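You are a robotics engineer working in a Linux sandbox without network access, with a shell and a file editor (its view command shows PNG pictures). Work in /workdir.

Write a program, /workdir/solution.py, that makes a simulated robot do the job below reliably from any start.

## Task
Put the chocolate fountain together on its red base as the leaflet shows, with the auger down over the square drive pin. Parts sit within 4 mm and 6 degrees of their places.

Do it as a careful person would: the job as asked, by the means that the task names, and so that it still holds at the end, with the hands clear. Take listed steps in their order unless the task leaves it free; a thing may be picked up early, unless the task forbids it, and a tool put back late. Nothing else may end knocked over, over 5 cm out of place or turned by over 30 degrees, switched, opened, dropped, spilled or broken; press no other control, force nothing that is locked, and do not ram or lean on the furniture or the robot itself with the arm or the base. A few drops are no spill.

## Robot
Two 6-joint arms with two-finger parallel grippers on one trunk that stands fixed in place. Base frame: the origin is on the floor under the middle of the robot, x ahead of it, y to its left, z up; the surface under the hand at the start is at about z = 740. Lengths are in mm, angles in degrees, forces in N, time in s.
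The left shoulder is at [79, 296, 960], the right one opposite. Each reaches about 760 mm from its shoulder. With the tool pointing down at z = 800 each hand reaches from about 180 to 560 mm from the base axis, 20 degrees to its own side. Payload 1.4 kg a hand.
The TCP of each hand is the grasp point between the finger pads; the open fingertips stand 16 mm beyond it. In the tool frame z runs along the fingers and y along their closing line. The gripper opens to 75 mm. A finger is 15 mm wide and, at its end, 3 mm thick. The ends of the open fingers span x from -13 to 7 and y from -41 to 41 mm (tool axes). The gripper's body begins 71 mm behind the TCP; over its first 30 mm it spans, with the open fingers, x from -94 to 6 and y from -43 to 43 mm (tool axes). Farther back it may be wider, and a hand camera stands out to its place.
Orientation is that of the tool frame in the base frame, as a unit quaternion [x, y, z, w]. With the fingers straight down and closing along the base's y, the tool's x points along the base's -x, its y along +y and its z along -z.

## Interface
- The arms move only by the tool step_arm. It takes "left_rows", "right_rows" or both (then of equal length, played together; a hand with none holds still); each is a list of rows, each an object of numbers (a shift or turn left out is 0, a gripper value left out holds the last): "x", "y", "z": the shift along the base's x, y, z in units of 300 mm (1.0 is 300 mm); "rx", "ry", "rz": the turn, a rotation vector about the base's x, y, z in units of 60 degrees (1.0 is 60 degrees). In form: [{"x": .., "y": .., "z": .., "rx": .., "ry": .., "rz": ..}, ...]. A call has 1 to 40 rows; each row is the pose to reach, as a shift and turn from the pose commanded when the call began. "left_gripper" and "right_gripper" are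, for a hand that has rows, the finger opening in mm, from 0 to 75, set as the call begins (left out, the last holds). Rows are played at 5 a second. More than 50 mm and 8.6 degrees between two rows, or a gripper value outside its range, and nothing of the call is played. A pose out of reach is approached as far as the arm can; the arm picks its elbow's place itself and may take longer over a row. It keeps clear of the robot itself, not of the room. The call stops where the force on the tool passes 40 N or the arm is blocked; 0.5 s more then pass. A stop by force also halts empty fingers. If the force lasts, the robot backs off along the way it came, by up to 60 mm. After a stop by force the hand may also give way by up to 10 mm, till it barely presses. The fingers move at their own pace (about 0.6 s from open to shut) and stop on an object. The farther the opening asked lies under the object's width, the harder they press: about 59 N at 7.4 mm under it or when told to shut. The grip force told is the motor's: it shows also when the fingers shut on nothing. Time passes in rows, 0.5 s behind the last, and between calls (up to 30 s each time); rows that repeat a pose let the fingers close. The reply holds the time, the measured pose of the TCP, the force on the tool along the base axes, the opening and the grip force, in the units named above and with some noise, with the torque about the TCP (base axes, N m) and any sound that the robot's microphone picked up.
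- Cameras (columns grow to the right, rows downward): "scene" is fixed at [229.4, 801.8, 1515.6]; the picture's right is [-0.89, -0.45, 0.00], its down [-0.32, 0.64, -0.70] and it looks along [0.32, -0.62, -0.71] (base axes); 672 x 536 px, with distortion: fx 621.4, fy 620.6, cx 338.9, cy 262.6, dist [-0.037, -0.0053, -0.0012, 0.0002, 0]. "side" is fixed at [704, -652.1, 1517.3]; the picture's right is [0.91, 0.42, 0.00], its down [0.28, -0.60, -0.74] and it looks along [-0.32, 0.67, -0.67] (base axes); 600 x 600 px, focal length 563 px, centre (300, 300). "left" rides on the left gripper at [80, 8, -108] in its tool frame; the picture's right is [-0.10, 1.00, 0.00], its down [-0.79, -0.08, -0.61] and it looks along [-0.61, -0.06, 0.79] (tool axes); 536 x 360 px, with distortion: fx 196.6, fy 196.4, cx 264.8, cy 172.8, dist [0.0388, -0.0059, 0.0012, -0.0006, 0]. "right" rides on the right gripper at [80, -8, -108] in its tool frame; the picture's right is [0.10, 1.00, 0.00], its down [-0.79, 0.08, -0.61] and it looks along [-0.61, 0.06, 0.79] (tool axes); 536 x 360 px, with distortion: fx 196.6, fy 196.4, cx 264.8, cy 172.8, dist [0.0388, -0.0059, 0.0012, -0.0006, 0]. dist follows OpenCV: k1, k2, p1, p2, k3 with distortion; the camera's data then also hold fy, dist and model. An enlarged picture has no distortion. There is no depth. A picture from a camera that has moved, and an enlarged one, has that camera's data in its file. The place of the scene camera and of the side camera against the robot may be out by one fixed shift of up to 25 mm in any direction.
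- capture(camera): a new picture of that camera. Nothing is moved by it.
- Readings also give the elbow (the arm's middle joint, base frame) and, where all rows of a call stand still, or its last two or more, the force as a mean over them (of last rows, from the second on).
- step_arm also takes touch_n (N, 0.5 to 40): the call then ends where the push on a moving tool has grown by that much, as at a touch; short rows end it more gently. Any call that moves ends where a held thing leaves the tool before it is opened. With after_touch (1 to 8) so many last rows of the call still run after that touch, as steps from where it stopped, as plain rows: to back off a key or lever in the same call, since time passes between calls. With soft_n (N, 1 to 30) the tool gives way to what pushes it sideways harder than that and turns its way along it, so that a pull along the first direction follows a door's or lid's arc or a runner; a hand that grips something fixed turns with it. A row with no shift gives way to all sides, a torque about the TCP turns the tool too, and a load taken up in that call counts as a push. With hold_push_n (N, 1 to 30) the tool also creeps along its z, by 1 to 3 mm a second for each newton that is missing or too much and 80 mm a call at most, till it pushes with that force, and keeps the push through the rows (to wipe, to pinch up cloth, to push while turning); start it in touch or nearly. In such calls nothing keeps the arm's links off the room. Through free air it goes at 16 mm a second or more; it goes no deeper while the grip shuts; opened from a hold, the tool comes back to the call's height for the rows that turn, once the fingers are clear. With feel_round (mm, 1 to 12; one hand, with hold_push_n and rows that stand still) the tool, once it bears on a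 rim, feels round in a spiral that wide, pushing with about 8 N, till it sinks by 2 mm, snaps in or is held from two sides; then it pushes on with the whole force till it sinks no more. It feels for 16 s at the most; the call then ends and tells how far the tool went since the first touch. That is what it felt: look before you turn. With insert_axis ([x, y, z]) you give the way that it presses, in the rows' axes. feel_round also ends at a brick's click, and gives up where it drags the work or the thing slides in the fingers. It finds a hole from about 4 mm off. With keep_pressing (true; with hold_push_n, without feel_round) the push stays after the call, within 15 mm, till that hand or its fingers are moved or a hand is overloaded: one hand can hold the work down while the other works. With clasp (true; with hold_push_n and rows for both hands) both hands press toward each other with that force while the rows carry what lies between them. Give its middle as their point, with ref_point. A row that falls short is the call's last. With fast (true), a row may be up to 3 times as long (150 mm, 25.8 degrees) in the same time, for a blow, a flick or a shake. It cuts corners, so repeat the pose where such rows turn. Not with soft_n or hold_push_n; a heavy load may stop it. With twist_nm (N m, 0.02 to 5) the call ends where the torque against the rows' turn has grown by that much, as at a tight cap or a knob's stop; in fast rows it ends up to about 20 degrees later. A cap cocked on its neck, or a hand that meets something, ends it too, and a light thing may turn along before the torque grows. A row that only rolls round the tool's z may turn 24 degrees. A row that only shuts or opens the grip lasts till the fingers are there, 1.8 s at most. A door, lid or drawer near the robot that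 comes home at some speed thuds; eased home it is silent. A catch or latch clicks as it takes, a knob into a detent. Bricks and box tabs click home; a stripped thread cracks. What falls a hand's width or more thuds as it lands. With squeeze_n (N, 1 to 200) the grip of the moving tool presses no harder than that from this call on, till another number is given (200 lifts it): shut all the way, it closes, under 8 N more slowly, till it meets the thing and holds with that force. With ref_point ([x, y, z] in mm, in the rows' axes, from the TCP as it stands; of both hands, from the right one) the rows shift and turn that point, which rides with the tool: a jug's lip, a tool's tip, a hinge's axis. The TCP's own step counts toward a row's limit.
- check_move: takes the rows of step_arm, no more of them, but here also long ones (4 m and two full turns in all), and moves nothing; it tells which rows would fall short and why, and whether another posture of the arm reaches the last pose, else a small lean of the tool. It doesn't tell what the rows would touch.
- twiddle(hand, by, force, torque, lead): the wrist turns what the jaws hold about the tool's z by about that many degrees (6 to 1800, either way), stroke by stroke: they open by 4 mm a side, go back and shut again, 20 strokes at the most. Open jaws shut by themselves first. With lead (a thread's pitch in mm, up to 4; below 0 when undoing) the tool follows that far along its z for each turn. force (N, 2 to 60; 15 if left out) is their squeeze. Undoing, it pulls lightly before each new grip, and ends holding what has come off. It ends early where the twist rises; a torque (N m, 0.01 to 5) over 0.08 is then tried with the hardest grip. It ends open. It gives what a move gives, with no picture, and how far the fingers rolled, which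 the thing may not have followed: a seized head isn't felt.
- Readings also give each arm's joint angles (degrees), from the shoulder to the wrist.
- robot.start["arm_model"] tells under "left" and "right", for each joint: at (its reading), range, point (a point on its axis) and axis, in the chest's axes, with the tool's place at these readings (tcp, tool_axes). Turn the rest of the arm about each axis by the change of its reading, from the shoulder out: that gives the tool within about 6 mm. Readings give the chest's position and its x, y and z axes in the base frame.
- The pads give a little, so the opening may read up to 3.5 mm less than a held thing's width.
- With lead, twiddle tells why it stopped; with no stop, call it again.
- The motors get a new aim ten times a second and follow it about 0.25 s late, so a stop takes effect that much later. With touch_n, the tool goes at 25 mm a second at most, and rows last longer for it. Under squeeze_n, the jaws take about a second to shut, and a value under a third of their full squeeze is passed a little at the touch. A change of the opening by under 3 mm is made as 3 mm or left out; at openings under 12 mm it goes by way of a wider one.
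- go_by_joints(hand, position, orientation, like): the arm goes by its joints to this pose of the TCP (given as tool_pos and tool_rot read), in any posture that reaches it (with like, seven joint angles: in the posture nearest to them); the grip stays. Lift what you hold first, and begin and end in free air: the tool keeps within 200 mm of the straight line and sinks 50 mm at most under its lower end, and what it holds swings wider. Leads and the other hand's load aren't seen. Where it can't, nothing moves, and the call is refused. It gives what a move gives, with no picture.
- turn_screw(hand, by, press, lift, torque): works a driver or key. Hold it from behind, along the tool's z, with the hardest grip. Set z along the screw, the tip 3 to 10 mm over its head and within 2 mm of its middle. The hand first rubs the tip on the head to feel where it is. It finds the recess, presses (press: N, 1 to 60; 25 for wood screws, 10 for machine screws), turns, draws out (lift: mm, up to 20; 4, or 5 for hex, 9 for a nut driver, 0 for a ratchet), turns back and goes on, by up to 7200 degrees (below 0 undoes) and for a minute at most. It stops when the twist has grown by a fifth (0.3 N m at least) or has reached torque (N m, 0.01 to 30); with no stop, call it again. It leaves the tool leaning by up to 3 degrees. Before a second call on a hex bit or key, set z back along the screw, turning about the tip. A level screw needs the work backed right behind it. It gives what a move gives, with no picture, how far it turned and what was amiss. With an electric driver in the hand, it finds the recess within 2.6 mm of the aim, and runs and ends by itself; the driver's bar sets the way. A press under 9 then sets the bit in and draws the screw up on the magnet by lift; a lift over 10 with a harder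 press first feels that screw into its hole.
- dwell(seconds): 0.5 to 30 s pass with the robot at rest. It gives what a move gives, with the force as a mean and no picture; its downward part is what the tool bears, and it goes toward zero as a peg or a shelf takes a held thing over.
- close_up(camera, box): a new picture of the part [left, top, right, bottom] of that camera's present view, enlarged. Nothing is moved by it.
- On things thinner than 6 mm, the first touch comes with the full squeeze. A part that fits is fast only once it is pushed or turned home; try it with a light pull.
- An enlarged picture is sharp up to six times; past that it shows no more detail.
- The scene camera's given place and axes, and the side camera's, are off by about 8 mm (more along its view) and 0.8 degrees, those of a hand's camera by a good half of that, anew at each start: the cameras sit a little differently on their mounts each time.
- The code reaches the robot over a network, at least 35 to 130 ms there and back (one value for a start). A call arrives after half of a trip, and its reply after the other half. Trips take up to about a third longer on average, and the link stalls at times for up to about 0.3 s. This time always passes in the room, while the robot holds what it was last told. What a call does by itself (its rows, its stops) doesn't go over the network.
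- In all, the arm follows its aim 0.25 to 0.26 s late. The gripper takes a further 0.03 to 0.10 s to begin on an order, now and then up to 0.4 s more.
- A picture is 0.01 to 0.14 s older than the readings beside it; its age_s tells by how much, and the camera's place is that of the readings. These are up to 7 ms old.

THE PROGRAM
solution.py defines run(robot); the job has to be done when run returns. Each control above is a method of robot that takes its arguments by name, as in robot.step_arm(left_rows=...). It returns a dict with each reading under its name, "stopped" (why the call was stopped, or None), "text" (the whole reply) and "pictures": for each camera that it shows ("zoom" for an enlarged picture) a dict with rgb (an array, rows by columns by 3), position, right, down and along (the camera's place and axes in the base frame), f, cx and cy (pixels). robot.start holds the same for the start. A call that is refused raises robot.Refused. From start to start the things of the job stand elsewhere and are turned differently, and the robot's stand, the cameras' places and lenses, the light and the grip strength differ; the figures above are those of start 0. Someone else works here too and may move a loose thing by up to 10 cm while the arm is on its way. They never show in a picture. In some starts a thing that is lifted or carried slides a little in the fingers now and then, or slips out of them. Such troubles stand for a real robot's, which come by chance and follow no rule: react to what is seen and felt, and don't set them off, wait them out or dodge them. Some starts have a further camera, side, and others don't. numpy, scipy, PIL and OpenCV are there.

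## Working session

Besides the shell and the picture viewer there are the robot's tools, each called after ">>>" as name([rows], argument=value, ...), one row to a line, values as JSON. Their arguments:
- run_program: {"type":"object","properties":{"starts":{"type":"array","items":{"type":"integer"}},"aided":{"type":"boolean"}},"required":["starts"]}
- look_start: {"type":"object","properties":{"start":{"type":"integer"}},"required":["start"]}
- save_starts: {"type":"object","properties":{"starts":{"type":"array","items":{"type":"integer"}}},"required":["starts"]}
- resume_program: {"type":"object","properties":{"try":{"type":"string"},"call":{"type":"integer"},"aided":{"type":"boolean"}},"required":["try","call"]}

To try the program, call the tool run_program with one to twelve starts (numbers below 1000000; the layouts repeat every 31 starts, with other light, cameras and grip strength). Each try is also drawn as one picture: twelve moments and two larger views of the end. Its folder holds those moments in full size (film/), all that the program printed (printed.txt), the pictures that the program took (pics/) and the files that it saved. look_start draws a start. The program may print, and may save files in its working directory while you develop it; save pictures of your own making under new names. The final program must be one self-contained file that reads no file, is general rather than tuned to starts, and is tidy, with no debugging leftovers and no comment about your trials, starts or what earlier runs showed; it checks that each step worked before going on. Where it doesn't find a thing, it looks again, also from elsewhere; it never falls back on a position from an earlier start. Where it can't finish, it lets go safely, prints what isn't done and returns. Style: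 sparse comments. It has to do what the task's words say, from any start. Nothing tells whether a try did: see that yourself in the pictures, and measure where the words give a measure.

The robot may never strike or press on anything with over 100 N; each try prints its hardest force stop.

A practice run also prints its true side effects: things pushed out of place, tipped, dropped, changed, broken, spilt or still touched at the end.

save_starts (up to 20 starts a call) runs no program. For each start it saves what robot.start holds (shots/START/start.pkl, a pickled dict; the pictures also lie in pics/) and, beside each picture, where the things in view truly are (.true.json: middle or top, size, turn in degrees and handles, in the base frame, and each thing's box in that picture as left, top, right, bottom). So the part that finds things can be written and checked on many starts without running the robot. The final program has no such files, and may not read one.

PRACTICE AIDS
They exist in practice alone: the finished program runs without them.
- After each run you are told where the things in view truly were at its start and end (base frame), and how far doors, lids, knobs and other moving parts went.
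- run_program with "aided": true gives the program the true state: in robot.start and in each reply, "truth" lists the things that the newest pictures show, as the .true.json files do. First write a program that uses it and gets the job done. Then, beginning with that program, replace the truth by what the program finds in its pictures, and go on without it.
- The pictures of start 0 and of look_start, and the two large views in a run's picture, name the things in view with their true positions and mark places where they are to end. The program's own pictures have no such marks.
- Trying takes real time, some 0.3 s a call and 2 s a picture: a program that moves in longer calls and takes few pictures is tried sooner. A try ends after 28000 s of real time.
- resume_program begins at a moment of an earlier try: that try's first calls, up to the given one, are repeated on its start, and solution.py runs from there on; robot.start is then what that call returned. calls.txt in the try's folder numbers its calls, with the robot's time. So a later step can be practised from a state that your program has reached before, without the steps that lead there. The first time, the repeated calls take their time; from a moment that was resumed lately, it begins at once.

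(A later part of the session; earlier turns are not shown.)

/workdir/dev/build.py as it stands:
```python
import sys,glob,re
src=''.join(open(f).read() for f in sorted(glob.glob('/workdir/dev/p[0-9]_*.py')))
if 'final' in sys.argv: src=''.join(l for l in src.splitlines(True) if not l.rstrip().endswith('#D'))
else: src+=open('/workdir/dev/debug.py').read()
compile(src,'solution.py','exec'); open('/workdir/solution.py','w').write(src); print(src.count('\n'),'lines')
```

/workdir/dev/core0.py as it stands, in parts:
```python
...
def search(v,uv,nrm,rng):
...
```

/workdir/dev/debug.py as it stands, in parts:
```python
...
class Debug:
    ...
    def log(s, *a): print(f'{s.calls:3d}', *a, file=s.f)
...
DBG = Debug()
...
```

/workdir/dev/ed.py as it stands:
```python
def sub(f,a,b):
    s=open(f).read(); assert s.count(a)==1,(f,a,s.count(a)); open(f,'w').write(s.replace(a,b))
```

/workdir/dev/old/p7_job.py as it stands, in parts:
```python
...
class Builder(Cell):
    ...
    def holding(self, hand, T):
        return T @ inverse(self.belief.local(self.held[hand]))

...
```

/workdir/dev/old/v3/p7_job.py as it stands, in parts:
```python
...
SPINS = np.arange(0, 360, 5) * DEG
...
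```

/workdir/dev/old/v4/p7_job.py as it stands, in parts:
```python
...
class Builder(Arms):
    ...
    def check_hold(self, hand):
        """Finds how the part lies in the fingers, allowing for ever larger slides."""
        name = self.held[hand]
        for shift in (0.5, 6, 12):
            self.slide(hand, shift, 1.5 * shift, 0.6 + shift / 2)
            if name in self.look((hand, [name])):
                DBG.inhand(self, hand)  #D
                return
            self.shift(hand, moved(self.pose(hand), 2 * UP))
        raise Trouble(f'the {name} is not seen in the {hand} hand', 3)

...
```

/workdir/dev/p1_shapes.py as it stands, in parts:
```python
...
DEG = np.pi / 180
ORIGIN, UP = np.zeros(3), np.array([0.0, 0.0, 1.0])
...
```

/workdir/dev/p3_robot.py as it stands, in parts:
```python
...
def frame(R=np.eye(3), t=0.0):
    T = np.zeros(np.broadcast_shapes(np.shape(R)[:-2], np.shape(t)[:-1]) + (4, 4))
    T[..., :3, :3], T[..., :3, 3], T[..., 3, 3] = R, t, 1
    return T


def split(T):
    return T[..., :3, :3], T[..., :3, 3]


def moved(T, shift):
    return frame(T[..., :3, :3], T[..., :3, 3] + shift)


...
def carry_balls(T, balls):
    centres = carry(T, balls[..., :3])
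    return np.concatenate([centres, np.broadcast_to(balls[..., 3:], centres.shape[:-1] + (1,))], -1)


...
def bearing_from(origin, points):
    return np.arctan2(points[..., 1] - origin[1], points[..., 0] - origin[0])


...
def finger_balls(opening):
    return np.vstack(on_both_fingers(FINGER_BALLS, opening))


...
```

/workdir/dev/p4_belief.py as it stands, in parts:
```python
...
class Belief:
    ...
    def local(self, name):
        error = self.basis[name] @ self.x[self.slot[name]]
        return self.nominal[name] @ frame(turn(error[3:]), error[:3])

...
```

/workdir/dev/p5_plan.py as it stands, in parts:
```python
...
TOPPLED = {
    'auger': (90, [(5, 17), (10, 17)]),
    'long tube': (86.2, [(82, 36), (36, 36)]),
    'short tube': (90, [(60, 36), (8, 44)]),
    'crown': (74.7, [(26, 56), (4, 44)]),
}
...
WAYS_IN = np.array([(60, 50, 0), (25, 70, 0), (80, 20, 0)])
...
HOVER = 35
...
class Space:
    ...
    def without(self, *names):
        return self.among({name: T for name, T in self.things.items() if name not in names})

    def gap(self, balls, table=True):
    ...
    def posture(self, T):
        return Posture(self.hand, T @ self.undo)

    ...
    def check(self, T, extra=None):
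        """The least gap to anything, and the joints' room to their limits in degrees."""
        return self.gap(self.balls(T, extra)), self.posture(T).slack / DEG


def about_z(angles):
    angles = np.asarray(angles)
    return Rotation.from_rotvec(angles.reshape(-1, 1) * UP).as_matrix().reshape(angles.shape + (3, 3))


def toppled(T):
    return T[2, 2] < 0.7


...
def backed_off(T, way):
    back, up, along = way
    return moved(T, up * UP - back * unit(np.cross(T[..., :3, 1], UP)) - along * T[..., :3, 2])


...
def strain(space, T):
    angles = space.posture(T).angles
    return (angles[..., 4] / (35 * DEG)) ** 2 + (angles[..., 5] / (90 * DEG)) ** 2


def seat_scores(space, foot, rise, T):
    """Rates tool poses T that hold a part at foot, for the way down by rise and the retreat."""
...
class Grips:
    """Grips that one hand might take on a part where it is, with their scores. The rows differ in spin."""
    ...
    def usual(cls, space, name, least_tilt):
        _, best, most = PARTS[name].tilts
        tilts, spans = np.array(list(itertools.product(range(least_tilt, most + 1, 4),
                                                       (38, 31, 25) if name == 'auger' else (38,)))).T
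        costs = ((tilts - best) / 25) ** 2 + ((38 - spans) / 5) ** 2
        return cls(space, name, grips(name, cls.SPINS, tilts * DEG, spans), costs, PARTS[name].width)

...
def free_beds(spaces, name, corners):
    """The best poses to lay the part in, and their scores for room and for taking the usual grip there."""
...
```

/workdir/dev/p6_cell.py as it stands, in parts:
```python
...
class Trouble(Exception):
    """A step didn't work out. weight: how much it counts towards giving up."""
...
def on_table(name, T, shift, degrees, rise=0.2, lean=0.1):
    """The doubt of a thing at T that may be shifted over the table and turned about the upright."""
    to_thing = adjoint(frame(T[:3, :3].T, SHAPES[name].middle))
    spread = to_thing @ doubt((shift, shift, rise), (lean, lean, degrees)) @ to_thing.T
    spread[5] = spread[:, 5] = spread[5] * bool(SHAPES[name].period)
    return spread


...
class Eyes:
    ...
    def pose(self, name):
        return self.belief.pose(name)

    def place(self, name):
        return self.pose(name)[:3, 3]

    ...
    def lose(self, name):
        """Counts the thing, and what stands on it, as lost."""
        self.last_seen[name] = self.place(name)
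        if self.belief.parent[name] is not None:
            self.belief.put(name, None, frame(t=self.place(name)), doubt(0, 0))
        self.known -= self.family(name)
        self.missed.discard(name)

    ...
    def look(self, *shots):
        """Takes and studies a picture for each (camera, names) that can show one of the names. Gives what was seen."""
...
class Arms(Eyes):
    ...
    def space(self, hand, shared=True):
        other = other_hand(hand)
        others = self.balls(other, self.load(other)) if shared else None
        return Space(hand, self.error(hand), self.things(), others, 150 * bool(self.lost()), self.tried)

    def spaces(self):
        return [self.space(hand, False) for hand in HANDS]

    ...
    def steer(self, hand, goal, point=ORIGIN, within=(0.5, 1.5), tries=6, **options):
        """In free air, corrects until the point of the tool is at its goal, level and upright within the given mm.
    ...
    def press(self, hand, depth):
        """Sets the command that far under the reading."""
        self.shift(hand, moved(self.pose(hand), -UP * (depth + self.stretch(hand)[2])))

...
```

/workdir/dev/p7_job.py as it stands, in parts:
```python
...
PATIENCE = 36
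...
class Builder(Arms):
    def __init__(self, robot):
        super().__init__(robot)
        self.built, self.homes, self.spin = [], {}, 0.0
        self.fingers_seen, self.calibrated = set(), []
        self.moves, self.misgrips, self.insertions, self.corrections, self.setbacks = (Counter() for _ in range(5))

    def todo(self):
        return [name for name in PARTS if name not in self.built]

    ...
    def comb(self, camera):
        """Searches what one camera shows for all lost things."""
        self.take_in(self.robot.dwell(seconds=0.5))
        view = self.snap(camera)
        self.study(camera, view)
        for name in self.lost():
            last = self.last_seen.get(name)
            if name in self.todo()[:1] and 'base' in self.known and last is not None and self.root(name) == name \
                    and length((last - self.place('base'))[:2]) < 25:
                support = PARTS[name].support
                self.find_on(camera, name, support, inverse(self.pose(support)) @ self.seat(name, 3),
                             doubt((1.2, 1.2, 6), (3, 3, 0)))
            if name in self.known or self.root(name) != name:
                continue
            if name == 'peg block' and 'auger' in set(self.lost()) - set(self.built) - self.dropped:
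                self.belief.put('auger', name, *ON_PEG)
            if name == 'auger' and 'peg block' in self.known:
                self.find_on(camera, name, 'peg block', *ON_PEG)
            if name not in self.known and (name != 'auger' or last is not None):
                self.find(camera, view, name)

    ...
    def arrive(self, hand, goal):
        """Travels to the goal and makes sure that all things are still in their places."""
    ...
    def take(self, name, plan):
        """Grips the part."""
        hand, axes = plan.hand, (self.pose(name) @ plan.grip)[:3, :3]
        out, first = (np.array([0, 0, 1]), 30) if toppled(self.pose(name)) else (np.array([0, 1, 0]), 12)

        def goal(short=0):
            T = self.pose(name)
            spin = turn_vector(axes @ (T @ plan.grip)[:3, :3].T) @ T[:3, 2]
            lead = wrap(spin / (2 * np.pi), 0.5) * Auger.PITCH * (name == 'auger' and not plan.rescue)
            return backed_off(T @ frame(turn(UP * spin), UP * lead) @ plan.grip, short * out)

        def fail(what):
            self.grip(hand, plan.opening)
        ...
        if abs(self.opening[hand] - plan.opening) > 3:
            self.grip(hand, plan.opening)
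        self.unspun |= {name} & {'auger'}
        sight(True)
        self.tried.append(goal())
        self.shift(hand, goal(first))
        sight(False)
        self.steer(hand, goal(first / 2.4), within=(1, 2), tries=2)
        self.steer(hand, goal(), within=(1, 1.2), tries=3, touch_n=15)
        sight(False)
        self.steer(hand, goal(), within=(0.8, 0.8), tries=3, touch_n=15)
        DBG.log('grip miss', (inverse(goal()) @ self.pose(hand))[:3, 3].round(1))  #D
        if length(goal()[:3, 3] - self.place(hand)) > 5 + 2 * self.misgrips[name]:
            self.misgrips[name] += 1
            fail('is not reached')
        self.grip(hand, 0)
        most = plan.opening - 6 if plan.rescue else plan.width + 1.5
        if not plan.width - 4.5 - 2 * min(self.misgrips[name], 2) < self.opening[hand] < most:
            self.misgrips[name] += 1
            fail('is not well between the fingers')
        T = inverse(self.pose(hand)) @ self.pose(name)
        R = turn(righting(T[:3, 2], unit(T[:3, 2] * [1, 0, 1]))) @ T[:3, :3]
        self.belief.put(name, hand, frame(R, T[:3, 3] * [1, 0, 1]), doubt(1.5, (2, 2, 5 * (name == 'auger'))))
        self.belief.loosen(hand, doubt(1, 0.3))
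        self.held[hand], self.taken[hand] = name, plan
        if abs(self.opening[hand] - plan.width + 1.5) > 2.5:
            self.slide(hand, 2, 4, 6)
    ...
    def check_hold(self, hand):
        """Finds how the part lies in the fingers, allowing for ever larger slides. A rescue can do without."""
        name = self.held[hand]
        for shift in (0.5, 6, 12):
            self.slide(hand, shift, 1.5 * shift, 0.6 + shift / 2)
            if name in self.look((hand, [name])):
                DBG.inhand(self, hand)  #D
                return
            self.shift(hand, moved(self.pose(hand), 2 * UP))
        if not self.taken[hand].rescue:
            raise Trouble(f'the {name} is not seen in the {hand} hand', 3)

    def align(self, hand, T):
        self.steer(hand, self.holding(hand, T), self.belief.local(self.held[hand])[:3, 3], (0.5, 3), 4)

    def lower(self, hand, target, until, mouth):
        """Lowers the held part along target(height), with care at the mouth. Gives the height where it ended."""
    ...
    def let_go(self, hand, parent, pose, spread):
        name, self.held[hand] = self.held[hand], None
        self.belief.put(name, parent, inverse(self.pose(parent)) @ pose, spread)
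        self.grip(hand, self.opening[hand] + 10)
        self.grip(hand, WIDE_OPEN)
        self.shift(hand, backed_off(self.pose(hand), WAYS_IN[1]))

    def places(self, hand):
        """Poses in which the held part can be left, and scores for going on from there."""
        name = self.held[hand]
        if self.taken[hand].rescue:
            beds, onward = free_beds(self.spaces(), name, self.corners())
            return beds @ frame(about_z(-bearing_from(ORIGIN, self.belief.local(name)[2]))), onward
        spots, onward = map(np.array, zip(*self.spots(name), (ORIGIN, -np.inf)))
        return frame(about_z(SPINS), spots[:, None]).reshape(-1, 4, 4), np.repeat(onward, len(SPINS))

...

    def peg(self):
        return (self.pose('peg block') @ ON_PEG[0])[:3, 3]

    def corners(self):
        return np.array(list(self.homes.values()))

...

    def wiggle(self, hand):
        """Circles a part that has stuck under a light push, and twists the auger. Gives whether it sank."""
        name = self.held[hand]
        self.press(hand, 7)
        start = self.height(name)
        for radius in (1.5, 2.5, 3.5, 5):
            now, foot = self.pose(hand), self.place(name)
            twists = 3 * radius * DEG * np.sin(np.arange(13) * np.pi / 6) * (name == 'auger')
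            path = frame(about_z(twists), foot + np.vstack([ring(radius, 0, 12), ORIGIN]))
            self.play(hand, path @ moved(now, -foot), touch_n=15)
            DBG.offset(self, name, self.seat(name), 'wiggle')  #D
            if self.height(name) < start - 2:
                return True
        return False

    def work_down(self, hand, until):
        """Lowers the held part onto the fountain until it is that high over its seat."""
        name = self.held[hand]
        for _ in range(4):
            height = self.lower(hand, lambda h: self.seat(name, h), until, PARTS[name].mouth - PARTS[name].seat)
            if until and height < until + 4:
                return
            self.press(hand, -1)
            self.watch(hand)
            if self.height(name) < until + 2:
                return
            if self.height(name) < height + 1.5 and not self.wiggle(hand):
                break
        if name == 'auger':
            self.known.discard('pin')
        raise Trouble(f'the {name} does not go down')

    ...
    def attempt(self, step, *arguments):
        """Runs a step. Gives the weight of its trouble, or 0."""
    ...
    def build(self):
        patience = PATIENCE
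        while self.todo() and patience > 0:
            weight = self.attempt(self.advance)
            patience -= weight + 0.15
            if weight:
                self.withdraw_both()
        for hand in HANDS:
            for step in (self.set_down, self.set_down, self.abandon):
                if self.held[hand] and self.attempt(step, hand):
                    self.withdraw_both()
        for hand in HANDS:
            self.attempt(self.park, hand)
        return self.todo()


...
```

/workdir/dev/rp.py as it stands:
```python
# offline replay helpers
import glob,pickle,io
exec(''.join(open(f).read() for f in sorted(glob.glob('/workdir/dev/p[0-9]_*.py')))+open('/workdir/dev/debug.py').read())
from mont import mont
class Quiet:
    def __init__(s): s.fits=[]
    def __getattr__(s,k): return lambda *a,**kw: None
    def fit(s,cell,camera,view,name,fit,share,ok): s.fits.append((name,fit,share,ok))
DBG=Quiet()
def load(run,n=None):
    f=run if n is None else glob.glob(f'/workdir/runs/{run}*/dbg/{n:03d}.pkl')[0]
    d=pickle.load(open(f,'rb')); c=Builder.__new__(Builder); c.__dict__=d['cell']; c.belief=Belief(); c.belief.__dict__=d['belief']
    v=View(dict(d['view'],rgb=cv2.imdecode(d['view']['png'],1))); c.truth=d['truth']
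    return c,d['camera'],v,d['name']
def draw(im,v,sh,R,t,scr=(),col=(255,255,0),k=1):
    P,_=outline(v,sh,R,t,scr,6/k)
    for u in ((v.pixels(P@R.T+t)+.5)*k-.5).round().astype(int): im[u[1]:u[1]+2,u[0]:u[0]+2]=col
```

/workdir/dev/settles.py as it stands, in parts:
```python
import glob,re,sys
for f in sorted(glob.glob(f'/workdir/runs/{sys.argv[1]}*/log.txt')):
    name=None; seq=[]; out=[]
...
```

```bash
cd /workdir/dev; cat t_plan.py; cat p3_robot.py
```

```text
for f in('p1_shapes','p2_vision','p3_robot','p4_belief','p5_plan'): exec(open(f+'.py').read())
import pickle,json,glob,time,os
NAMES={'fountain base':'base','fountain bowl':'bowl','long tower tube':'long tube','short tower tube':'short tube','large fountain tier':'large tier','small fountain tier':'small tier','fountain crown':'crown','fountain auger':'auger'}
def layout(s):
    T={}
    for f in glob.glob(f'../shots/{s}/pics/*.true.json'):
        for t in json.load(open(f))['things']:
            if t['name'] in NAMES: T[NAMES[t['name']]]=frame(turn(UP*t['yaw']*DEG),t['centre'][:2]+[t['foot_top_z'][0]])
    T['peg block']=moved(T['auger'],-12*UP); return T
import sys
if __name__=='__main__':
  for s in map(int,sys.argv[1:]) if sys.argv[1:] else range(31):
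    T=layout(s); t0=time.time(); sp=[Space(h,np.eye(4),T) for h in HANDS]; corners=np.array([p[:2,3] for p in T.values()])
    P={n:plan_fitting(sp,T,n) for n in PARTS}
    print(str(s).ljust(2),' '.join(f'{p.score:5.1f}{(p.hand or "-")[0]}' for p in P.values()),f'{time.time()-t0:.1f}s',flush=True)
    for n,p in P.items():
        if p.score<-5.5 and n!='auger':
            o=[]; U=dict(T); t0=time.time()
            for m in PARTS:
                if m in('bowl','auger','long tube',n):
                    spots=free_spots(sp,U,n,corners); r=plan_relay(sp,U,n,spots); o.append(f'{m}: {r.score:.1f}{(r.hand or "-")[0]} ({len(spots)})')
                if m==n: break
                U[m]=frame(t=T['base'][:3,3]+UP*PARTS[m].seat)
            print('     ',n,'|'.join(o),f'{time.time()-t0:.0f}s',flush=True)


# ---------------------------------------------------------------- the arms

HANDS = ('left', 'right')
SIDE = {'left': 1, 'right': -1}
MOUNT = {hand: np.array([60.0, 300.0 * SIDE[hand], 960.0]) for hand in HANDS}
WRIST = np.array([-44.0, 0.0, -166.5])
UPPER_ARM, FOREARM, WRIST_LINK = 264.0, 252.2, 73.9
JOINT_LIMITS = np.array([(-125, 125), (-60, 118), (34, 175), (-88, 88), (-88, 88), (-118, 118)]) * DEG
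WIDE_OPEN = 75.0
CAMERA_AT = np.array([80.0, 0.0, -108.0])
STAND = [Block(box((-110, 172), (-430, 430), (790, 847))), Block(box((-76, -28), (-24, 24), (847, 1700)))]

FINGER_EDGE = np.array([(-39, 1.4, -24), (-17.6, 0.3, 2.7), (-7.6, 0.1, 12.5), (-3, 0, 15.2), (6.5, 0.3, 16),
                        (6.5, 2.5, 16), (6, 2.8, 15.4), (6.2, 7.5, -11.2), (6.8, 22.5, -47.6)])
FINGER_ROOT = np.array([(7, 22.5, -62), (7, 0, -62), (-62, 0, -50), (-90, 0, -62), (-90, 12, -66)])
FINGER_BALLS = np.array([(0, 1.5, 9, 7.5), (-4, 3, -4, 11), (-2, 7, -22, 10), (-20, 4, -18, 12), (-2, 12, -44, 13),
                         (-25, 7, -42, 15), (-48, 5, -46, 14), (-76, 5, -60, 15)])
PALM = Block(box((-94, 6), (-48, 48), (-101, -60)))
PALM_BALLS = np.array([(x, y, -78, 19) for x in (-11, -44, -77) for y in (-30, 0, 30)]
                      + [(-44, 0, z, 34) for z in (-105, -135, -165)] + [(-85, 0, -95, 20)])
CAMERA_BALLS = np.array([(x, 0, -132 + x / 7, 9) for x in range(0, 75, 14)] + [(87, 8, -118, 20)])


def frame(R=np.eye(3), t=0.0):
    T = np.zeros(np.broadcast_shapes(np.shape(R)[:-2], np.shape(t)[:-1]) + (4, 4))
    T[..., :3, :3], T[..., :3, 3], T[..., 3, 3] = R, t, 1
    return T


def split(T):
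    return T[..., :3, :3], T[..., :3, 3]


def moved(T, shift):
    return frame(T[..., :3, :3], T[..., :3, 3] + shift)


def carry(T, points):
    return points @ np.swapaxes(T[..., :3, :3], -1, -2) + T[..., None, :3, 3]


def carry_balls(T, balls):
    centres = carry(T, balls[..., :3])
    return np.concatenate([centres, np.broadcast_to(balls[..., 3:], centres.shape[:-1] + (1,))], -1)


def dot(a, b):
    return (a * b).sum(-1)


def aim(bearing, tilt):
    """Tool axes with the fingers tilted from straight down towards the bearing and closing level."""
    bearing, tilt = np.broadcast_arrays(bearing, tilt)
    y = np.stack([-np.sin(bearing), np.cos(bearing), 0 * bearing], -1)
    z = np.stack([np.sin(tilt) * np.cos(bearing), np.sin(tilt) * np.sin(bearing), -np.cos(tilt)], -1)
    return np.stack([np.cross(y, z), y, z], -1)


def bearing_from(origin, points):
    return np.arctan2(points[..., 1] - origin[1], points[..., 0] - origin[0])


def on_both_fingers(points, opening):
    return [(points + np.eye(points.shape[1])[1] * opening / 2) * np.r_[1, side, 1, 1][:points.shape[1]]
            for side in (1, -1)]


def finger_wire(opening):
    return Wire([pair for edge in on_both_fingers(FINGER_EDGE, opening) for pair in zip(edge, edge[1:])])


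@functools.lru_cache
def hand_blocks(opening):
    pieces = (FINGER_EDGE[1:-1], np.vstack([FINGER_EDGE[[0, 1, -2]], (6.5, 0, -11)]),
              np.vstack([FINGER_EDGE[[0, -2, -1]], (6.5, 0, -11), FINGER_ROOT]))
    return [Block(corners) for piece in pieces for corners in on_both_fingers(piece, opening)] + [PALM]


def hand_balls(hand):
    return np.vstack([PALM_BALLS, CAMERA_BALLS * [1, SIDE[hand], 1, 1]])


def finger_balls(opening):
    return np.vstack(on_both_fingers(FINGER_BALLS, opening))


class Posture:
    """The elbow-up posture of an arm for one tool pose or many, as the motors read them."""

    def __init__(self, hand, T):
        self.hand, self.T = hand, T
        R, tcp = split(T)
        self.wrist = tcp + R @ WRIST
        out = unit((self.wrist - MOUNT[hand]) * [1, 1, 0])
        self.side = np.cross(UP, out)
        swing = dot(R[..., 2], self.side)
        link = unit(R[..., 2] - swing[..., None] * self.side)
        self.hinge = np.cross(self.side, link)
        self.shoulder, self.knuckle = MOUNT[hand] + 20 * out, self.wrist - WRIST_LINK * link

        def lean(v):
            return np.arctan2(dot(v, out), v[..., 2])

        far = length(self.knuckle - self.shoulder)
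        upper = lean(self.knuckle - self.shoulder) - np.arccos(
            np.clip((UPPER_ARM ** 2 + far ** 2 - FOREARM ** 2) / (2 * UPPER_ARM * far), -1, 1))
        along = np.sin(upper)[..., None] * out + np.cos(upper)[..., None] * UP
        self.elbow = self.shoulder + UPPER_ARM * along
        bend = wrap(lean(self.knuckle - self.elbow) - upper) + 13.76 * DEG
        self.angles = np.stack([bearing_from(MOUNT[hand], self.wrist), upper, bend, wrap(lean(link) - upper - bend),
                                np.arcsin(np.clip(swing, -1, 1)),
                                np.arctan2(dot(self.hinge, R[..., 1]), dot(self.hinge, R[..., 0]))], -1)
        camera = tcp + R @ CAMERA_BALLS[-1, :3] - self.shoulder
        clear = length(camera - np.clip(dot(camera, along), 0, UPPER_ARM)[..., None] * along) - 65
        self.slack = np.minimum(self.angles - JOINT_LIMITS[:, 0], JOINT_LIMITS[:, 1] - self.angles).min(-1)
        self.slack = np.minimum(self.slack, clear / FOREARM)
        self.slack = np.where(length((self.wrist - MOUNT[hand])[..., :2]) < 110, -1, self.slack)

    def screws(self):
        """Shift and turn of the tool, along its own axes, per turn of each joint."""
        R, tcp = split(self.T)
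        axes = np.array([UP, self.side, self.side, self.side, self.hinge, R[:, 2]])
        points = np.array([MOUNT[self.hand], self.shoulder, self.elbow, self.knuckle, self.wrist, self.wrist])
        return np.hstack([np.cross(axes, tcp - points) @ R, axes @ R]).T

    def balls(self):
        balls = [(self.wrist - along * self.hinge, 36) for along in (48, 72)]
        balls += [(self.knuckle + share * (self.wrist - self.knuckle), 42) for share in (0, 0.5)]
        ahead = unit(self.knuckle - self.elbow)
        corner = self.elbow + 14 * ahead + 58 * np.cross(ahead, self.side)
        for a, b in ((self.shoulder, self.elbow), (self.elbow, self.knuckle), (corner, self.knuckle)):
            balls += [(a + share * (b - a), 47) for share in np.arange(6) / 6]
        return np.stack([np.concatenate([c, np.full(c.shape[:-1] + (1,), r)], -1) for c, r in balls], -2)
```

```bash
cd /workdir/dev; cat > t1.py <<'EOF'
from rp import *
c,cam,v,_=load('017_start28',49)
c.taken={}
sp=c.space('left',False); name='auger'; pose=c.pose(name)
print(pose[:3,3], c.place('leaflet'), c.place('long tube'), c.place('short tube'))
tilts, spans = np.array(list(itertools.product(range(45, 89, 4),(38, 31, 25)))).T
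G=Grips.usual(sp,name,45)
S=G.scores.max(-1)
for k in np.argsort(-S,axis=None)[:14]:
    i,j=np.unravel_index(k,S.shape); T=pose@G.options[i,j]; w=WAYS_IN[G.scores[i,j].argmax()]
    poses = np.stack([T, moved(T, HOVER * UP), backed_off(T, w / 2), backed_off(T, w)])
    g,s=sp.check(poses); fg=sp.without(name).gap(carry_balls(poses,finger_balls(75)),False)
    base=c.place('base'); q=c.pose('pin')[:3,:3]@about_z(np.arange(4)*np.pi/2)
    print(round(S[i,j],1),'spin',i*7.5,'tilt',tilts[j],'span',spans[j],'z',round(T[2,3]-pose[2,3]),'gap',g.round(),fg.round(),'slack',s.round(),'strain',round(float(strain(sp,T)),1),sp.posture(T).angles/DEG)
EOF
python3 t1.py; python3 t_plan.py 2>&1 | grep -v '^ '
```

```text
[808.9 241.6 752.2] [836.5 -52.6 739.9] [687.1 145.7 740.1] [612.5 224.5 740. ]
-13.6 spin 67.5 tilt 77 span 25 z 76 gap [10. 27. 18. 19.] [28. 28. 35. 37.] slack [ 4.  5. 16. 23.] strain 0.0 [ -4.3  82.   38.1 -14.6  -0.4  -0.3]
-14.4 spin 60.0 tilt 77 span 25 z 75 gap [ 9. 41. 25. 25.] [36. 36. 44. 52.] slack [ 2.  3. 25. 40.] strain 0.1 [ -2.4  83.1  35.8 -13.2  -9.6  -2.8]
-15.2 spin 75.0 tilt 77 span 25 z 76 gap [10. 19.  7.  9.] [22. 21. 30. 33.] slack [ 3.  4. 15. 22.] strain 0.1 [ -6.3  82.7  36.6 -13.5   8.7   2.3]
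-inf spin 352.5 tilt 57 span 38 z 81 gap [27. 32. 37. 41.] [61. 66. 68. 75.] slack [-20. -20. -20. -20.] strain 3.2 [  4.7  84.2  13.8  74.8 -54.  -80.6]
-inf spin 352.5 tilt 57 span 31 z 85 gap [28. 32. 37. 41.] [64. 66. 69. 75.] slack [-20. -20. -20. -20.] strain 3.2 [  4.7  83.9  13.8  75.  -54.  -80.6]
-inf spin 352.5 tilt 57 span 25 z 88 gap [30. 32. 37. 41.] [66. 66. 70. 75.] slack [-20. -20. -20. -20.] strain 3.2 [  4.7  83.7  13.8  75.3 -54.  -80.6]
-inf spin 352.5 tilt 61 span 38 z 80 gap [28. 34. 38. 42.] [60. 66. 68. 75.] slack [-20. -20. -20. -20.] strain 3.6 [  5.3  85.   13.8  73.6 -58.  -80.7]
-inf spin 352.5 tilt 61 span 31 z 84 gap [32. 34. 38. 43.] [64. 67. 69. 76.] slack [-20. -20. -20. -20.] strain 3.6 [  5.5  84.6  13.8  74.2 -58.1 -81. ]
-inf spin 352.5 tilt 61 span 25 z 87 gap [34. 34. 38. 43.] [66. 67. 70. 76.] slack [-20. -20. -20. -20.] strain 3.6 [  5.5  84.4  13.8  74.5 -58.1 -81. ]
-inf spin 352.5 tilt 65 span 38 z 78 gap [29. 35. 39. 43.] [58. 66. 68. 74.] slack [-20. -20. -20. -20.] strain 3.9 [  5.7  85.9  13.8  72.  -62.  -80.4]
-inf spin 352.5 tilt 65 span 31 z 83 gap [35. 35. 39. 44.] [63. 67. 69. 76.] slack [-20. -20. -20. -20.] strain 4.0 [  6.1  85.4  13.8  73.1 -62.1 -81.1]
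-inf spin 352.5 tilt 45 span 31 z 86 gap [16. 27. 32. 36.] [56. 59. 68. 72.] slack [-20. -20. -20. -20.] strain 2.2 [  2.3  82.2  13.8  77.4 -41.9 -79.2]
-inf spin 352.5 tilt 45 span 25 z 89 gap [19. 27. 32. 36.] [56. 60. 68. 72.] slack [-20. -20. -20. -20.] strain 2.2 [  2.3  81.9  13.8  77.6 -41.9 -79.2]
-inf spin 352.5 tilt 49 span 38 z 82 gap [18. 29. 33. 38.] [61. 63. 68. 74.] slack [-20. -20. -20. -20.] strain 2.5 [  3.2  83.   13.8  76.3 -46.  -79.7]
0   -0.0l  -0.1l  -0.3l  -2.3l  -4.1l  -1.3l  -infl 0.7s
1   -0.0l  -0.0l  -1.6l  -2.2l  -5.2l  -0.2l  -infl 0.7s
2   -0.0l  -2.6l  -2.7l  -2.2l  -0.9l  -0.0l  -0.0l 0.9s
3   -0.0l  -1.9l  -2.3l  -2.5l  -0.2l  -1.4r  -0.4l 0.6s
4   -0.4l  -1.8l  -2.2l  -2.2r  -0.3l  -0.4r  -0.7l 0.9s
5   -0.0l  -0.3l  -0.5r  -2.2l  -0.1l  -2.7r  -infl 0.9s
6   -0.0l  -0.3l  -0.3l  -2.2l  -0.0l  -infl  -0.0l 0.9s
7   -0.0l  -0.5l  -2.5l  -5.7l  -0.0l  -0.1l  -0.2l 1.0s
8   -0.1l  -0.3l  -0.8l  -3.9l  -2.2l  -0.0l  -2.0l 1.0s
9   -0.4l  -1.3l  -1.9l  -4.4r  -0.2l  -0.2l  -0.4l 1.1s
10  -0.2l  -1.0l  -4.5r  -3.5l  -0.6r  -0.1l  -0.1l 1.1s
11  -0.0l  -1.9l  -0.8l  -2.4l  -0.7l  -0.0l  -0.1l 0.8s
12  -0.0l  -0.3l  -0.3l  -2.8l  -infl  -0.0l  -0.1l 0.8s
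13  -0.0l  -0.1l  -0.6l  -3.1l  -0.1l  -0.0l  -2.6l 0.9s
14  -0.1l  -0.0l  -0.3l  -2.2l  -0.6l  -1.7l  -0.0l 1.0s
15  -0.0l  -0.1l  -0.3l  -2.4l  -0.1l  -0.0l  -infl 0.9s
16  -0.0l  -0.3l  -1.5l  -2.2l  -0.1l  -6.2l  -2.3l 0.9s
17  -0.0l  -1.0l  -3.4l  -2.2l  -0.0l  -0.0l  -infl 1.1s
18  -0.0l  -1.0l  -1.1l  -2.5l  -1.2r  -0.0l  -infl 0.9s
19  -0.0l  -0.6l  -0.3l  -2.4l  -3.8l  -0.0l  -0.0l 0.9s
20  -0.2l  -0.8l  -0.7l  -2.5l  -0.1l  -0.0l  -0.1l 1.0s
21  -0.0l  -0.1l  -infl  -3.5l  -0.3l  -0.0l  -0.0l 0.9s
22  -0.1l  -0.1l  -2.4l  -2.2l  -1.0l  -0.0l  -0.1l 1.0s
23  -0.0l  -0.3l  -0.7l  -2.3l  -infl  -0.0l  -0.1l 1.1s
24  -0.0l  -0.4l  -5.8l  -2.2r  -0.8l  -0.5r  -0.1l 0.9s
25  -0.0l  -0.1l  -7.1l  -2.4l  -0.8l  -0.1l  -3.5l 1.0s
26  -0.2l  -2.2l  -1.0l  -2.2l  -0.3l  -0.0l  -0.0l 0.9s
27  -0.0l  -1.1l  -0.5l  -2.5l  -0.1l  -0.0l  -0.0l 1.0s
28  -0.0l  -5.7l  -2.8l  -2.8r  -1.3l  -0.0l  -0.3l 0.8s
29  -0.0l  -0.2l  -0.7l  -2.2l  -0.3l  -0.0l  -0.5l 1.0s
30  -0.0l  -0.0l  -0.3l  -2.2l  -1.8r  -0.0l  -infl 0.9s
```

```bash
cd /workdir/dev; python3 settles.py 017; cd ../runs; n=$(grep -n 'TROUBLE' 017_start88/log.txt | head -1 | cut -d: -f1); sed -n "$((n-62)),$((n+3))p" 017_start88/log.txt | cut -c1-170; echo; n=$(grep -n 'TROUBLE the left hand is held' 017_start71/log.txt | head -1 | cut -d: -f1); sed -n "$((n-25)),$((n+3))p" 017_start71/log.txt | cut -c1-170
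```

```text
017_start28 
017_start34 auger: 1.1 1.2 0.8 0.8 0.2 | 0.3; short tube: 1.2 0.7 0.2 | 1.2; short tube*: 1.3 | 1.2 0.2 0.7
017_start40 large tier: 0.8 0.7 0.6 | 0.4; short tube*: 1.3 | 1.2 0.2 0.3
017_start52 short tube: 0.7 0.4 | 0.5; small tier: 0.8 0.4 | 0.5
017_start53 short tube*: 1.9 | 2.0 0.5 0.7; crown*: 1.4 | 1.4 0.4 0.4
017_start55 large tier: 0.7 0.5 | 0.5
017_start71 large tier: 1.2 0.8 1.5 | 0.7; short tube*: 1.7 | 1.8 0.6 0.7; small tier: 0.7 0.7 0.5 | 0.7; crown*: 1.7 | 1.7 0.7 0.6 0.8
017_start82 large tier: 1.1 0.4 | 0.4; short tube*: 1.4 | 1.3 0.3 0.5
017_start85 short tube*: 0.8 | 0.8 0.4 0.5
017_start88 large tier: 0.7 0.6 | 0.4; short tube*: 0.6 | 0.5 0.4 0.5; small tier: 0.7 0.5 | 0.5
268   off [-0.2 -0.4 48.7] rot [0.1 0.2 0.4] sd [1.11, 1.12, 1.03] lag 0.5
269    TRUE long tube [547.0, 223.0, 907.0] [854.0, 960.0] tilt 1 yaw -43.0
269  mv l 1r [ 0.1  0.  -7.4] err [ 0.4  0.1 -0.1] [-0.1  0.1 -0.1] F [ 0 -1 -1] st [2.8 0.5 5. ] op 34.9
269   off [ 0.6 -0.7 41.1] rot [-0.1  0.1 -0.1] sd [1.15, 1.15, 1.06] lag 0.2
270    TRUE long tube [547.0, 224.0, 902.0] [849.0, 955.0] tilt 1 yaw -43.0
270  mv l 1r [-0.4 -0.1 -4.4] err [-0.  -0.  -0.8] [ 0.1  0.1 -0.1] F [0 0 0] st [2.9 0.5 5.8] op 34.9
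270   off [ 0.2 -0.4 35.8] rot [ 0.1  0.1 -0.1] sd [1.18, 1.18, 1.09] lag -0.6
271    TRUE long tube [547.0, 225.0, 900.0] [847.0, 953.0] tilt 1 yaw -43.0
271  mv l 1r [ 0.   0.  -2.5] err [-0.3  0.5  0.7] [ 0.  -0.2  0.3] F [1 0 0] st [3.2 0.  5.1] op 34.9
271   off [ 0.3 -0.  34. ] rot [ 0.  -0.2  0.3] sd [1.21, 1.2, 1.11] lag 0.2
272    TRUE long tube [547.0, 224.0, 897.0] [844.0, 950.0] tilt 1 yaw -43.0
272  mv l 1r [ 0.3 -0.5 -2.5] err [ 0.   0.8 -0.4] [-0.  -0.1 -0.1] F [ 3 -1 -1] st [ 3.1 -0.8  5.6] op 34.9
272   off [ 0.5  0.1 31.1] rot [-0.1 -0.1 -0. ] sd [1.23, 1.22, 1.13] lag -0.3
273    TRUE long tube [547.0, 223.0, 894.0] [842.0, 947.0] tilt 1 yaw -43.0
273  mv l 1r [-0.  -0.8 -2.5] err [ 0.5 -0.8 -0.1] [-0.1 -0.1 -0.2] F [-1  0  0] st [2.6 0.  5.7] op 34.9
273   off [ 1.  -1.5 28.5] rot [-0.1 -0.1 -0.2] sd [1.26, 1.25, 1.15] lag -0.3
278 pic 99 left x1.6 bo82/34/s2n12 lotu82/100/s0n13 le60/24/s2n4
278 pic 100 scene x4.8 bo72/68/s1n4 lotu69/20/s1n5
278 pic 101 right x2.8 bo91/26/s1n7 au61/21/s0n4 lotu78/66/s0n6
278 pic 102 side x5.4 bo83/82/s1n5 ba78/28/s1n1 au76/33/s1n5 lotu78/76/s1n7
278   off [ 1.9 -1.1 27.2] rot [-0.4  0.1  0. ] sd [0.19, 0.28, 0.22] misfit 13.61
279    TRUE long tube [546.0, 225.0, 892.0] [839.0, 944.0] tilt 0 yaw -43.0
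279  mv l 1r [-1.7 -0.1 -3.7] err [-0.5  0.7  1.8] [ 0.  -0.1  0.4] F [2 0 1] st [ 2.9 -0.3  5.2] op 34.9
279   off [-0.   0.3 25.3] rot [ 0.1 -0.1  0.4] sd [0.3, 0.37, 0.32] lag -1.4
280    TRUE long tube [546.0, 223.0, 888.0] [835.0, 941.0] tilt 0 yaw -43.0
280  mv l 1r [ 0.5 -0.7 -2.9] err [-0.3 -0.4 -0.6] [-0.1 -0.1  0. ] F [-1  0  0] st [3.1 0.  5.8] op 34.9
280   off [ 0.2 -1.1 21.8] rot [-0.1 -0.1  0. ] sd [0.39, 0.44, 0.39] lag -1.7
281    TRUE long tube [546.0, 223.0, 885.0] [832.0, 938.0] tilt 0 yaw -43.0
281  mv l 1r [ 0.3  0.4 -2.5] err [ 0.   0.7 -0.6] [-0.1 -0.2  0. ] F [-2  0  0] st [ 3.1 -0.7  6.4] op 34.9
281   off [ 0.8 -0.1 18.6] rot [-0.1 -0.2  0. ] sd [0.45, 0.49, 0.45] lag -2.0
282    TRUE long tube [545.0, 224.0, 883.0] [831.0, 936.0] tilt 0 yaw -43.0
282  mv l 1r [-0.1 -0.7 -2.5] err [-0.6 -0.   1.5] [0.2 0.2 0. ] F [-2  0 -3] st [ 3.7 -0.6  4.9] op 34.9
282   off [-0.6 -0.3 17.7] rot [0.2 0.2 0. ] sd [0.5, 0.54, 0.5] lag -0.1
283    TRUE long tube [545.0, 224.0, 880.0] [827.0, 933.0] tilt 1 yaw -43.0
283  mv l 1r [ 0.6  0.1 -2.5] err [-0.8  0.3 -1.2] [ 0.2  0.4 -0.1] F [-1  0  0] st [ 4.5 -1.   6.1] op 34.9
283   off [-1.1  0.2 14. ] rot [ 0.2  0.4 -0.1] sd [0.55, 0.59, 0.55] lag -1.3
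284    TRUE long tube [547.0, 224.0, 876.0] [824.0, 929.0] tilt 0 yaw -43.0
284  mv l 1r [ 0.6 -0.1 -5.5] err [ 0.9 -1.3  1.7] [ 0.  -0.2 -0. ] F [3 1 0] st [3.6 0.3 4.4] op 34.9
284   off [ 1.4 -1.5 10.1] rot [ 0.  -0.2 -0. ] sd [0.61, 0.64, 0.6] lag 0.7
285  mv l 1r [-0.9  1.4 -4. ] err [0.6 0.4 3.6] [-0.  -0.8  0. ] F [-3  1  3] st [ 3.  -0.1  0.8] op 34.9
285   off [2.  0.2 9.7] rot [-0.  -0.8 -0. ] sd [0.65, 0.68, 0.64] lag 4.2
286  mv l 1r [-0.8 -0.4 -3.7] err [ 0.2 -0.7  3.3] [-0.1 -0.4  0.1] F [-3  0  5] st [ 2.7  0.6 -2.5] op 34.9
286   off [ 2.1 -1.   9.3] rot [-0.1 -1.2  0.1] sd [0.68, 0.71, 0.67] lag 6.8
287  mv l 1r [-0.4  0.7 -3.4] err [1.5 0.4 3.2] [-0.1 -0.3 -0.3] F [-3  0  3] st [ 1.3  0.2 -5.8] op 34.9
287   off [ 4.2 -0.2  9. ] rot [-0.2 -1.9 -0.3] sd [0.72, 0.75, 0.71] lag 8.9
288    TRUE long tube [545.0, 223.0, 873.0] [820.0, 927.0] tilt 1 yaw -44.0
288  mv l 1r [0.  0.  6.7] err [-1.1 -0.  -8.4] [ 0.1  0.8 -0.1] F [ 0  0 -2] st [2.4 0.2 2.7] op 34.9
293 pic 103 left x1.6 bo76/32/s2n12 lotu82/100/s2n13 le64/24/s1n4
293 pic 104 scene x5.3 bo75/61/s3n5 lotu71/37/s1n8
293 pic 105 right x2.8 bo90/22/s2n6 au61/36/s1n5 lotu72/60/s1n5
293 pic 106 side x5.4 bo84/75/s2n5 ba77/28/s1n1 au80/46/s1n5 lotu79/75/s1n7
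293   off [-0.8 -0.3  6.2] rot [ 0.2  1.  -0.5] sd [0.18, 0.26, 0.21] misfit 3.12
294    TRUE long tube [546.0, 223.0, 867.0] [814.0, 920.0] tilt 1 yaw -45.0
294  mv l 1r [ -0.  -0. -11.] err [ 0.2 -1.   5.2] [-0.1 -0.5  0. ] F [1 0 1] st [ 2.1  1.7 -1.1] op 34.9
295  mv l 13r [-0. -0.  0.] err [0.7 1.5 0.3] [-0.1 -0.1 -0.1] F [-2 -1  2] st [ 1.4  0.2 -1.4] op 34.9
295   off [ 0.9 -0.   0.7] rot [ 0.   0.5 -0.6] sd [0.36, 0.41, 0.37] wiggle
296  mv l 13r [-0.  0.  0.] err [-0.1  0.3 -0.3] [ 0.  0. -0.] F [-2  0  3] st [ 1.5 -0.1 -1.1] op 34.9
296   off [0.8 0.3 0.4] rot [-0.   0.5 -0.6] sd [0.37, 0.42, 0.38] wiggle
297  mv l 13r [0. 0. 0.] err [ 0.4 -0.4  0.3] [0.  0.2 0.2] F [-1 -1  2] st [ 1.1  0.3 -1.4] op 34.9
297   off [ 0.9 -0.   0.7] rot [ 0.1  0.7 -0.4] sd [0.4, 0.44, 0.4] wiggle
298  mv l 13r [0. 0. 0.] err [ 0.  -0.1  0.1] [0.  0.  0.2] F [1 0 1] st [ 1.1  0.4 -1.5] op 34.9
298   off [ 0.9 -0.   0.8] rot [ 0.1  0.7 -0.2] sd [0.42, 0.45, 0.41] wiggle
298 TROUBLE the long tube does not go down 
299    TRUE long tube [545.0, 223.0, 870.0] [817.0, 924.0] tilt 1 yaw -44.0
299  mv l 2r [ 0.1  0.  11.9] err [-1.4  0.1 -7.6] [ 0.2  0.4 -0. ] F [ 0 -1 -2] st [2.4 0.3 6.1] op 34.9
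300    TRUE long tube [545.0, 223.0, 879.0] [826.0, 933.0] tilt 2 yaw -44.0

213 pic 83 left x2.6 au69/100/s2n16 pebl82/22/s2n4
216 pic 84 scene x1.0 le83/99/s1n2 bo84/97/s0n0 ba58/62/s0n0 lati71/100/s0n0 au58/73/s0n1 smti77/100/s0n0 shtu68/100/s0n0 lotu65/100/s0n0 pebl79/100/s0n0 cr64/100/s0n0
216 pic 85 side x1.0 bo81/39/s1n0 ba68/29/s0n0 au77/94/s0n2 le71/100/s2n1 lotu71/100/s0n0 pebl73/94/s1n0 shtu66/80/s0n0 !cr78/19/s0n0
216 ===== auger None
216 plan -3.1 left [ 0  0 75]
216  route l 11 gap 52 slack 27
217  mv l 11r [-49.9 126.5  -7. ] err [0.2 0.  3.5] [ 0.2 -0.1  0.1] F [-2 -4  0] st [-0.4 -1.  -1.8] op 74.8
221 pic 86 left x1.0 au70/100/s2n6 lotu74/100/s1n5 pebl89/100/s1n3
221 pic 87 scene x1.0 le82/99/s1n1 bo82/97/s0n0 ba60/62/s0n0 lati68/100/s0n0 au61/93/s0n0 smti76/100/s0n0 shtu68/100/s0n0 lotu63/100/s0n0 pebl81/100/s0n0 cr65/100/s0n0
221 pic 88 side x1.0 bo89/36/s0n1 le70/100/s2n1 lati69/70/s0n0 lotu69/100/s0n0 pebl86/100/s1n0 smti58/100/s0n0 shtu71/100/s0n0 cr67/100/s0n0
222  mv l 5r [ 0. -0. -0.] err [ 1.4 -1.   0.8] [-0.2 -0.  -0. ] F [0 0 0] st [ 0.  -1.6 -2.3] op 36.7
224 pic 89 left x2.0 au83/100/s3n9 pebl71/54/s2n4
225  mv l 3r [ 10.2 -18.7 -42.4] err [ 2.3 -2.1  1.3] [ 0.1  0.1 -0. ] F [1 0 1] st [-0.7 -0.8 -3.1] op 36.7
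227 pic 90 left x1.6 au81/100/s2n10 pebl81/56/s1n4
228  mv l 1r [  3.8  -7.  -16.5] err [ 0.4 -0.2 -0.8] [-0.2  0.1  0. ] F [ 0 -1 -1] st [ 0.3 -1.4 -2.1] op 36.7
229  mv l 1r [  2.6  -5.2 -10.1] err [-0.8  1.8  2.2] [ 0.3 -0.1  0.1] F [-1  2  3] st [ 1.1 -3.2 -4.3] op 37.0
230  mv l 1r [ 0.8 -1.8 -2.2] err [-0.7  1.8  2.1] [ 0.2 -0.1  0.1] F [-1  3  5] st [ 1.8 -5.  -6.4] op 36.7
231  mv l 1r [ 0.7 -1.8 -2.1] err [-0.6  1.9  1.8] [-0.   0.   0.1] F [-2  4  7] st [ 2.3 -6.9 -8.2] op 37.0
232  mv l 1r [ 0.6 -1.9 -0. ] err [-0.5  1.8  0. ] [ 0.1 -0.   0.1] F [-2  4  5] st [ 2.8 -8.7 -8.2] op 37.0
234 pic 91 left x1.4 au80/96/s2n10 pebl77/58/s1n4
235  mv l 1r [ 2.5 -3.2 -1.9] err [-0.4  1.6  2.4] [0.  0.1 0.4] F [-4  4  6] st [  4.8 -11.6 -10. ] op 37.0
236  mv l 1r [ 0.4 -1.6 -2.3] err [0.1 1.1 2.2] [0.8 0.1 0.2] F [-3  4  7] st [  4.7 -12.7 -12.2] op 37.0
237  mv l 1r [-0.1 -1.1 -2.3] err [0.1 1.1 2.1] [-0.1  0.  -0.1] F [-4  5 10] st [  4.6 -13.8 -14.3] op 37.0
238  mv l 1r [-0.1 -1.1 -2.1] err [0.2 1.4 1.9] [ 0.  -0.2  0. ] F [-5  6 10] st [  4.5 -15.2 -16.2] op 37.0
239  mv l 2r [-4.4 15.1 16.2] err [  3.5 -14.9 -14.7] [-1.7  0.1 -0.9] F [1 2 0] st [ 1.  -0.3 -1.4] op 36.7
239 TROUBLE the left hand is held up 
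240  mv l 5r [0. 0. 0.] err [8.9 4.5 3.6] [ 0.3 -2.2  0.9] F [1 3 1] st [-7.9 -4.8 -5. ] op 74.6
241  mv l 2r [  4.  -12.4  34.9] err [-7.3 -4.  -2.5] [-0.5  1.7 -0.8] F [1 1 0] st [-0.6 -0.8 -2.5] op 74.8
244 pic 92 scene x1.0 le83/99/s1n1 bo82/97/s0n0 ba56/62/s0n0 lati71/100/s0n0 au67/93/s0n0 smti77/100/s0n0 shtu68/100/s0n0 lotu66/100/s0n0 pebl80/100/s0n0 cr66/100/s0n0
```

```bash
cd /workdir/dev; cat > ops.py <<'EOF'
import glob,re,collections
D=collections.defaultdict(list)
for f in sorted(glob.glob('/workdir/runs/01[1-9]*/log.txt')+glob.glob('/workdir/runs/02*/log.txt')):
    L=open(f).read().split('\n')
    for i,l in enumerate(L):
        if 'grip miss' in l:
            for k in L[i+1:i+9]:
                m=re.search(r'5r.* op (\S+)',k)
                if m: D[round(float(m[1]))].append(float(m[1])); break
for k in sorted(D): print(k,len(D[k]),min(D[k]),max(D[k]))
EOF
python3 ops.py
```

```text
15 2 14.6 15.2
16 2 15.7 15.8
20 1 19.8 19.8
22 1 21.8 21.8
23 17 22.8 23.4
24 25 23.5 24.5
25 13 24.6 25.1
27 33 26.9 27.4
28 25 27.5 27.8
34 38 34.1 34.5
35 100 34.6 35.4
41 1 41.2 41.2
42 32 41.9 42.5
43 71 42.6 43.4
44 1 43.6 43.6
54 33 53.5 54.5
55 30 54.6 55.0
```

```bash
cd /workdir/dev; cat > e1.py <<'EOF'
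from ed import sub
f='p7_job.py'
sub(f,'''        self.built, self.homes, self.spin = [], {}, 0.0
''','''        self.built, self.homes, self.spin, self.patience = [], {}, 0.0, PATIENCE
''')
sub(f,'''        out, first = (np.array([0, 0, 1]), 30) if toppled(self.pose(name)) else (np.array([0, 1, 0]), 12)
''','''        out, first, near = (np.eye(3)[2], 30, 2) if toppled(self.pose(name)) else (np.eye(3)[1], 12, 0.8)
''')
sub(f,'''        self.steer(hand, goal(), within=(1, 1.2), tries=3, touch_n=15)
''','''        self.steer(hand, goal(), within=(near + 0.2, near + 0.4), tries=3, touch_n=15)
''')
sub(f,'''within=(0.8, 0.8), tries=3''','''within=(near, near), tries=3''')
sub(f,'''        if not plan.width - 4.5 - 2 * min(self.misgrips[name], 2) < self.opening[hand] < most:
''','''        if not plan.width - 3.6 - max(self.misgrips[name] - 2, 0) < self.opening[hand] < most:
''')
sub(f,'''allowing for ever larger slides. A rescue can do without."""''','''allowing for ever larger slides."""''')
sub(f,'''        if not self.taken[hand].rescue:
            raise Trouble(f'the {name} is not seen in the {hand} hand', 3)
''','''        if self.patience > 0 and not self.taken[hand].rescue:
            raise Trouble(f'the {name} is not seen in the {hand} hand', 3)
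''')
a=open(f).read()
i=a.index('    def places(self, hand):'); j=a.index('    def peg(self):')
a=a[:i]+'''    def resting_place(self, hand):
        """Where the held part is best left for going on: upright, or else lying."""
        name = self.held[hand]
        for upright in (True, False):
            if upright and not self.taken[hand].rescue:
                spots, onward = map(np.array, zip(*self.spots(name), (ORIGIN, -np.inf)))
                poses, onward = frame(about_z(SPINS), spots[:, None]).reshape(-1, 4, 4), np.repeat(onward, len(SPINS))
            elif not upright and name in TOPPLED:
                beds, onward = free_beds(self.spaces(), name, self.corners())
                poses = beds @ frame(about_z(-bearing_from(ORIGIN, self.belief.local(name)[2])))
            else:
                continue
            foot = self.peg() if upright and name == 'auger' and len(spots) > 1 else ORIGIN
            scores = seat_scores(self.space(hand, False), foot, HOVER, self.holding(hand, poses)) + onward
            if np.isfinite(scores).any():
                return poses[scores.argmax()]
        raise Trouble(f'no place to put the {name} down', 4)

    def set_down(self, hand):
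        """Leaves the held part on the table, or the auger on its peg."""
        name = self.held[hand]
        R, foot = split(self.resting_place(hand))
        lying = toppled(R)
        pegged = name == 'auger' and not lying
        DBG.log('set down', name, foot, R[:, 2] * 10)  #D

        def target(height):
            return frame(R, (self.peg() if pegged else foot) + height * UP)

        self.arrive(hand, self.holding(hand, target(HOVER + 20 * pegged)))
        self.check_hold(hand)
        self.look(*[(camera, [name]) for camera in self.fixed])
        self.align(hand, target(12 + 18 * pegged))
        height = self.lower(hand, target, -3, 18 if pegged else -10)
        self.press(hand, -1)
        if height > (12 if lying else 5):
            raise Trouble(f'the {name} does not reach the table')
        rest = frame(R, [*self.place(name)[:2], target(0)[2, 3]])
        self.let_go(hand, 'peg block' if pegged else None, rest, on_table(name, rest, 2, 10))
        if name not in self.look((hand, [name])):
            self.lose(name)

'''+a[j:]
open(f,'w').write(a)
sub(f,'''        if name == 'auger' and 'peg block' in self.known:
            return [(self.peg(), 0)]
''','''        if name == 'auger':
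            return [(self.peg(), 0)] if 'peg block' in self.known else []
''')
sub(f,'''    def wiggle(self, hand):
''','''    def wiggle(self, hand, until):
''')
sub(f,'''            if self.height(name) < start - 2:
''','''            if self.height(name) < max(start - 2, until + 2):
''')
sub(f,'''not self.wiggle(hand):''','''not self.wiggle(hand, until):''')
sub(f,'''        patience = PATIENCE
        while self.todo() and patience > 0:
            weight = self.attempt(self.advance)
            patience -= weight + 0.15
''','''        while self.todo() and self.patience > 0:
            weight = self.attempt(self.advance)
            self.patience -= weight + 0.15
''')
sub(f,'''            for step in (self.set_down, self.set_down, self.abandon):
                if self.held[hand] and self.attempt(step, hand):
''','''            for _ in range(4):
                if self.held[hand] and self.attempt(self.set_down, hand):
''')
EOF
PYTHONPATH=. python3 e1.py && python3 build.py && python3 lint.py; grep -n "def resting_place" -A22 p7_job.py
```

```text
2248 lines
unused __getattr__
257:    def resting_place(self, hand):
258-        """Where the held part is best left for going on: upright, or else lying."""
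259-        name = self.held[hand]
260-        for upright in (True, False):
261-            if upright and not self.taken[hand].rescue:
262-                spots, onward = map(np.array, zip(*self.spots(name), (ORIGIN, -np.inf)))
263-                poses, onward = frame(about_z(SPINS), spots[:, None]).reshape(-1, 4, 4), np.repeat(onward, len(SPINS))
264-            elif not upright and name in TOPPLED:
265-                beds, onward = free_beds(self.spaces(), name, self.corners())
266-                poses = beds @ frame(about_z(-bearing_from(ORIGIN, self.belief.local(name)[2])))
267-            else:
268-                continue
269-            foot = self.peg() if upright and name == 'auger' and len(spots) > 1 else ORIGIN
270-            scores = seat_scores(self.space(hand, False), foot, HOVER, self.holding(hand, poses)) + onward
271-            if np.isfinite(scores).any():
272-                return poses[scores.argmax()]
273-        raise Trouble(f'no place to put the {name} down', 4)
274-
275-    def set_down(self, hand):
276-        """Leaves the held part on the table, or the auger on its peg."""
277-        name = self.held[hand]
278-        R, foot = split(self.resting_place(hand))
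279-        lying = toppled(R)
```

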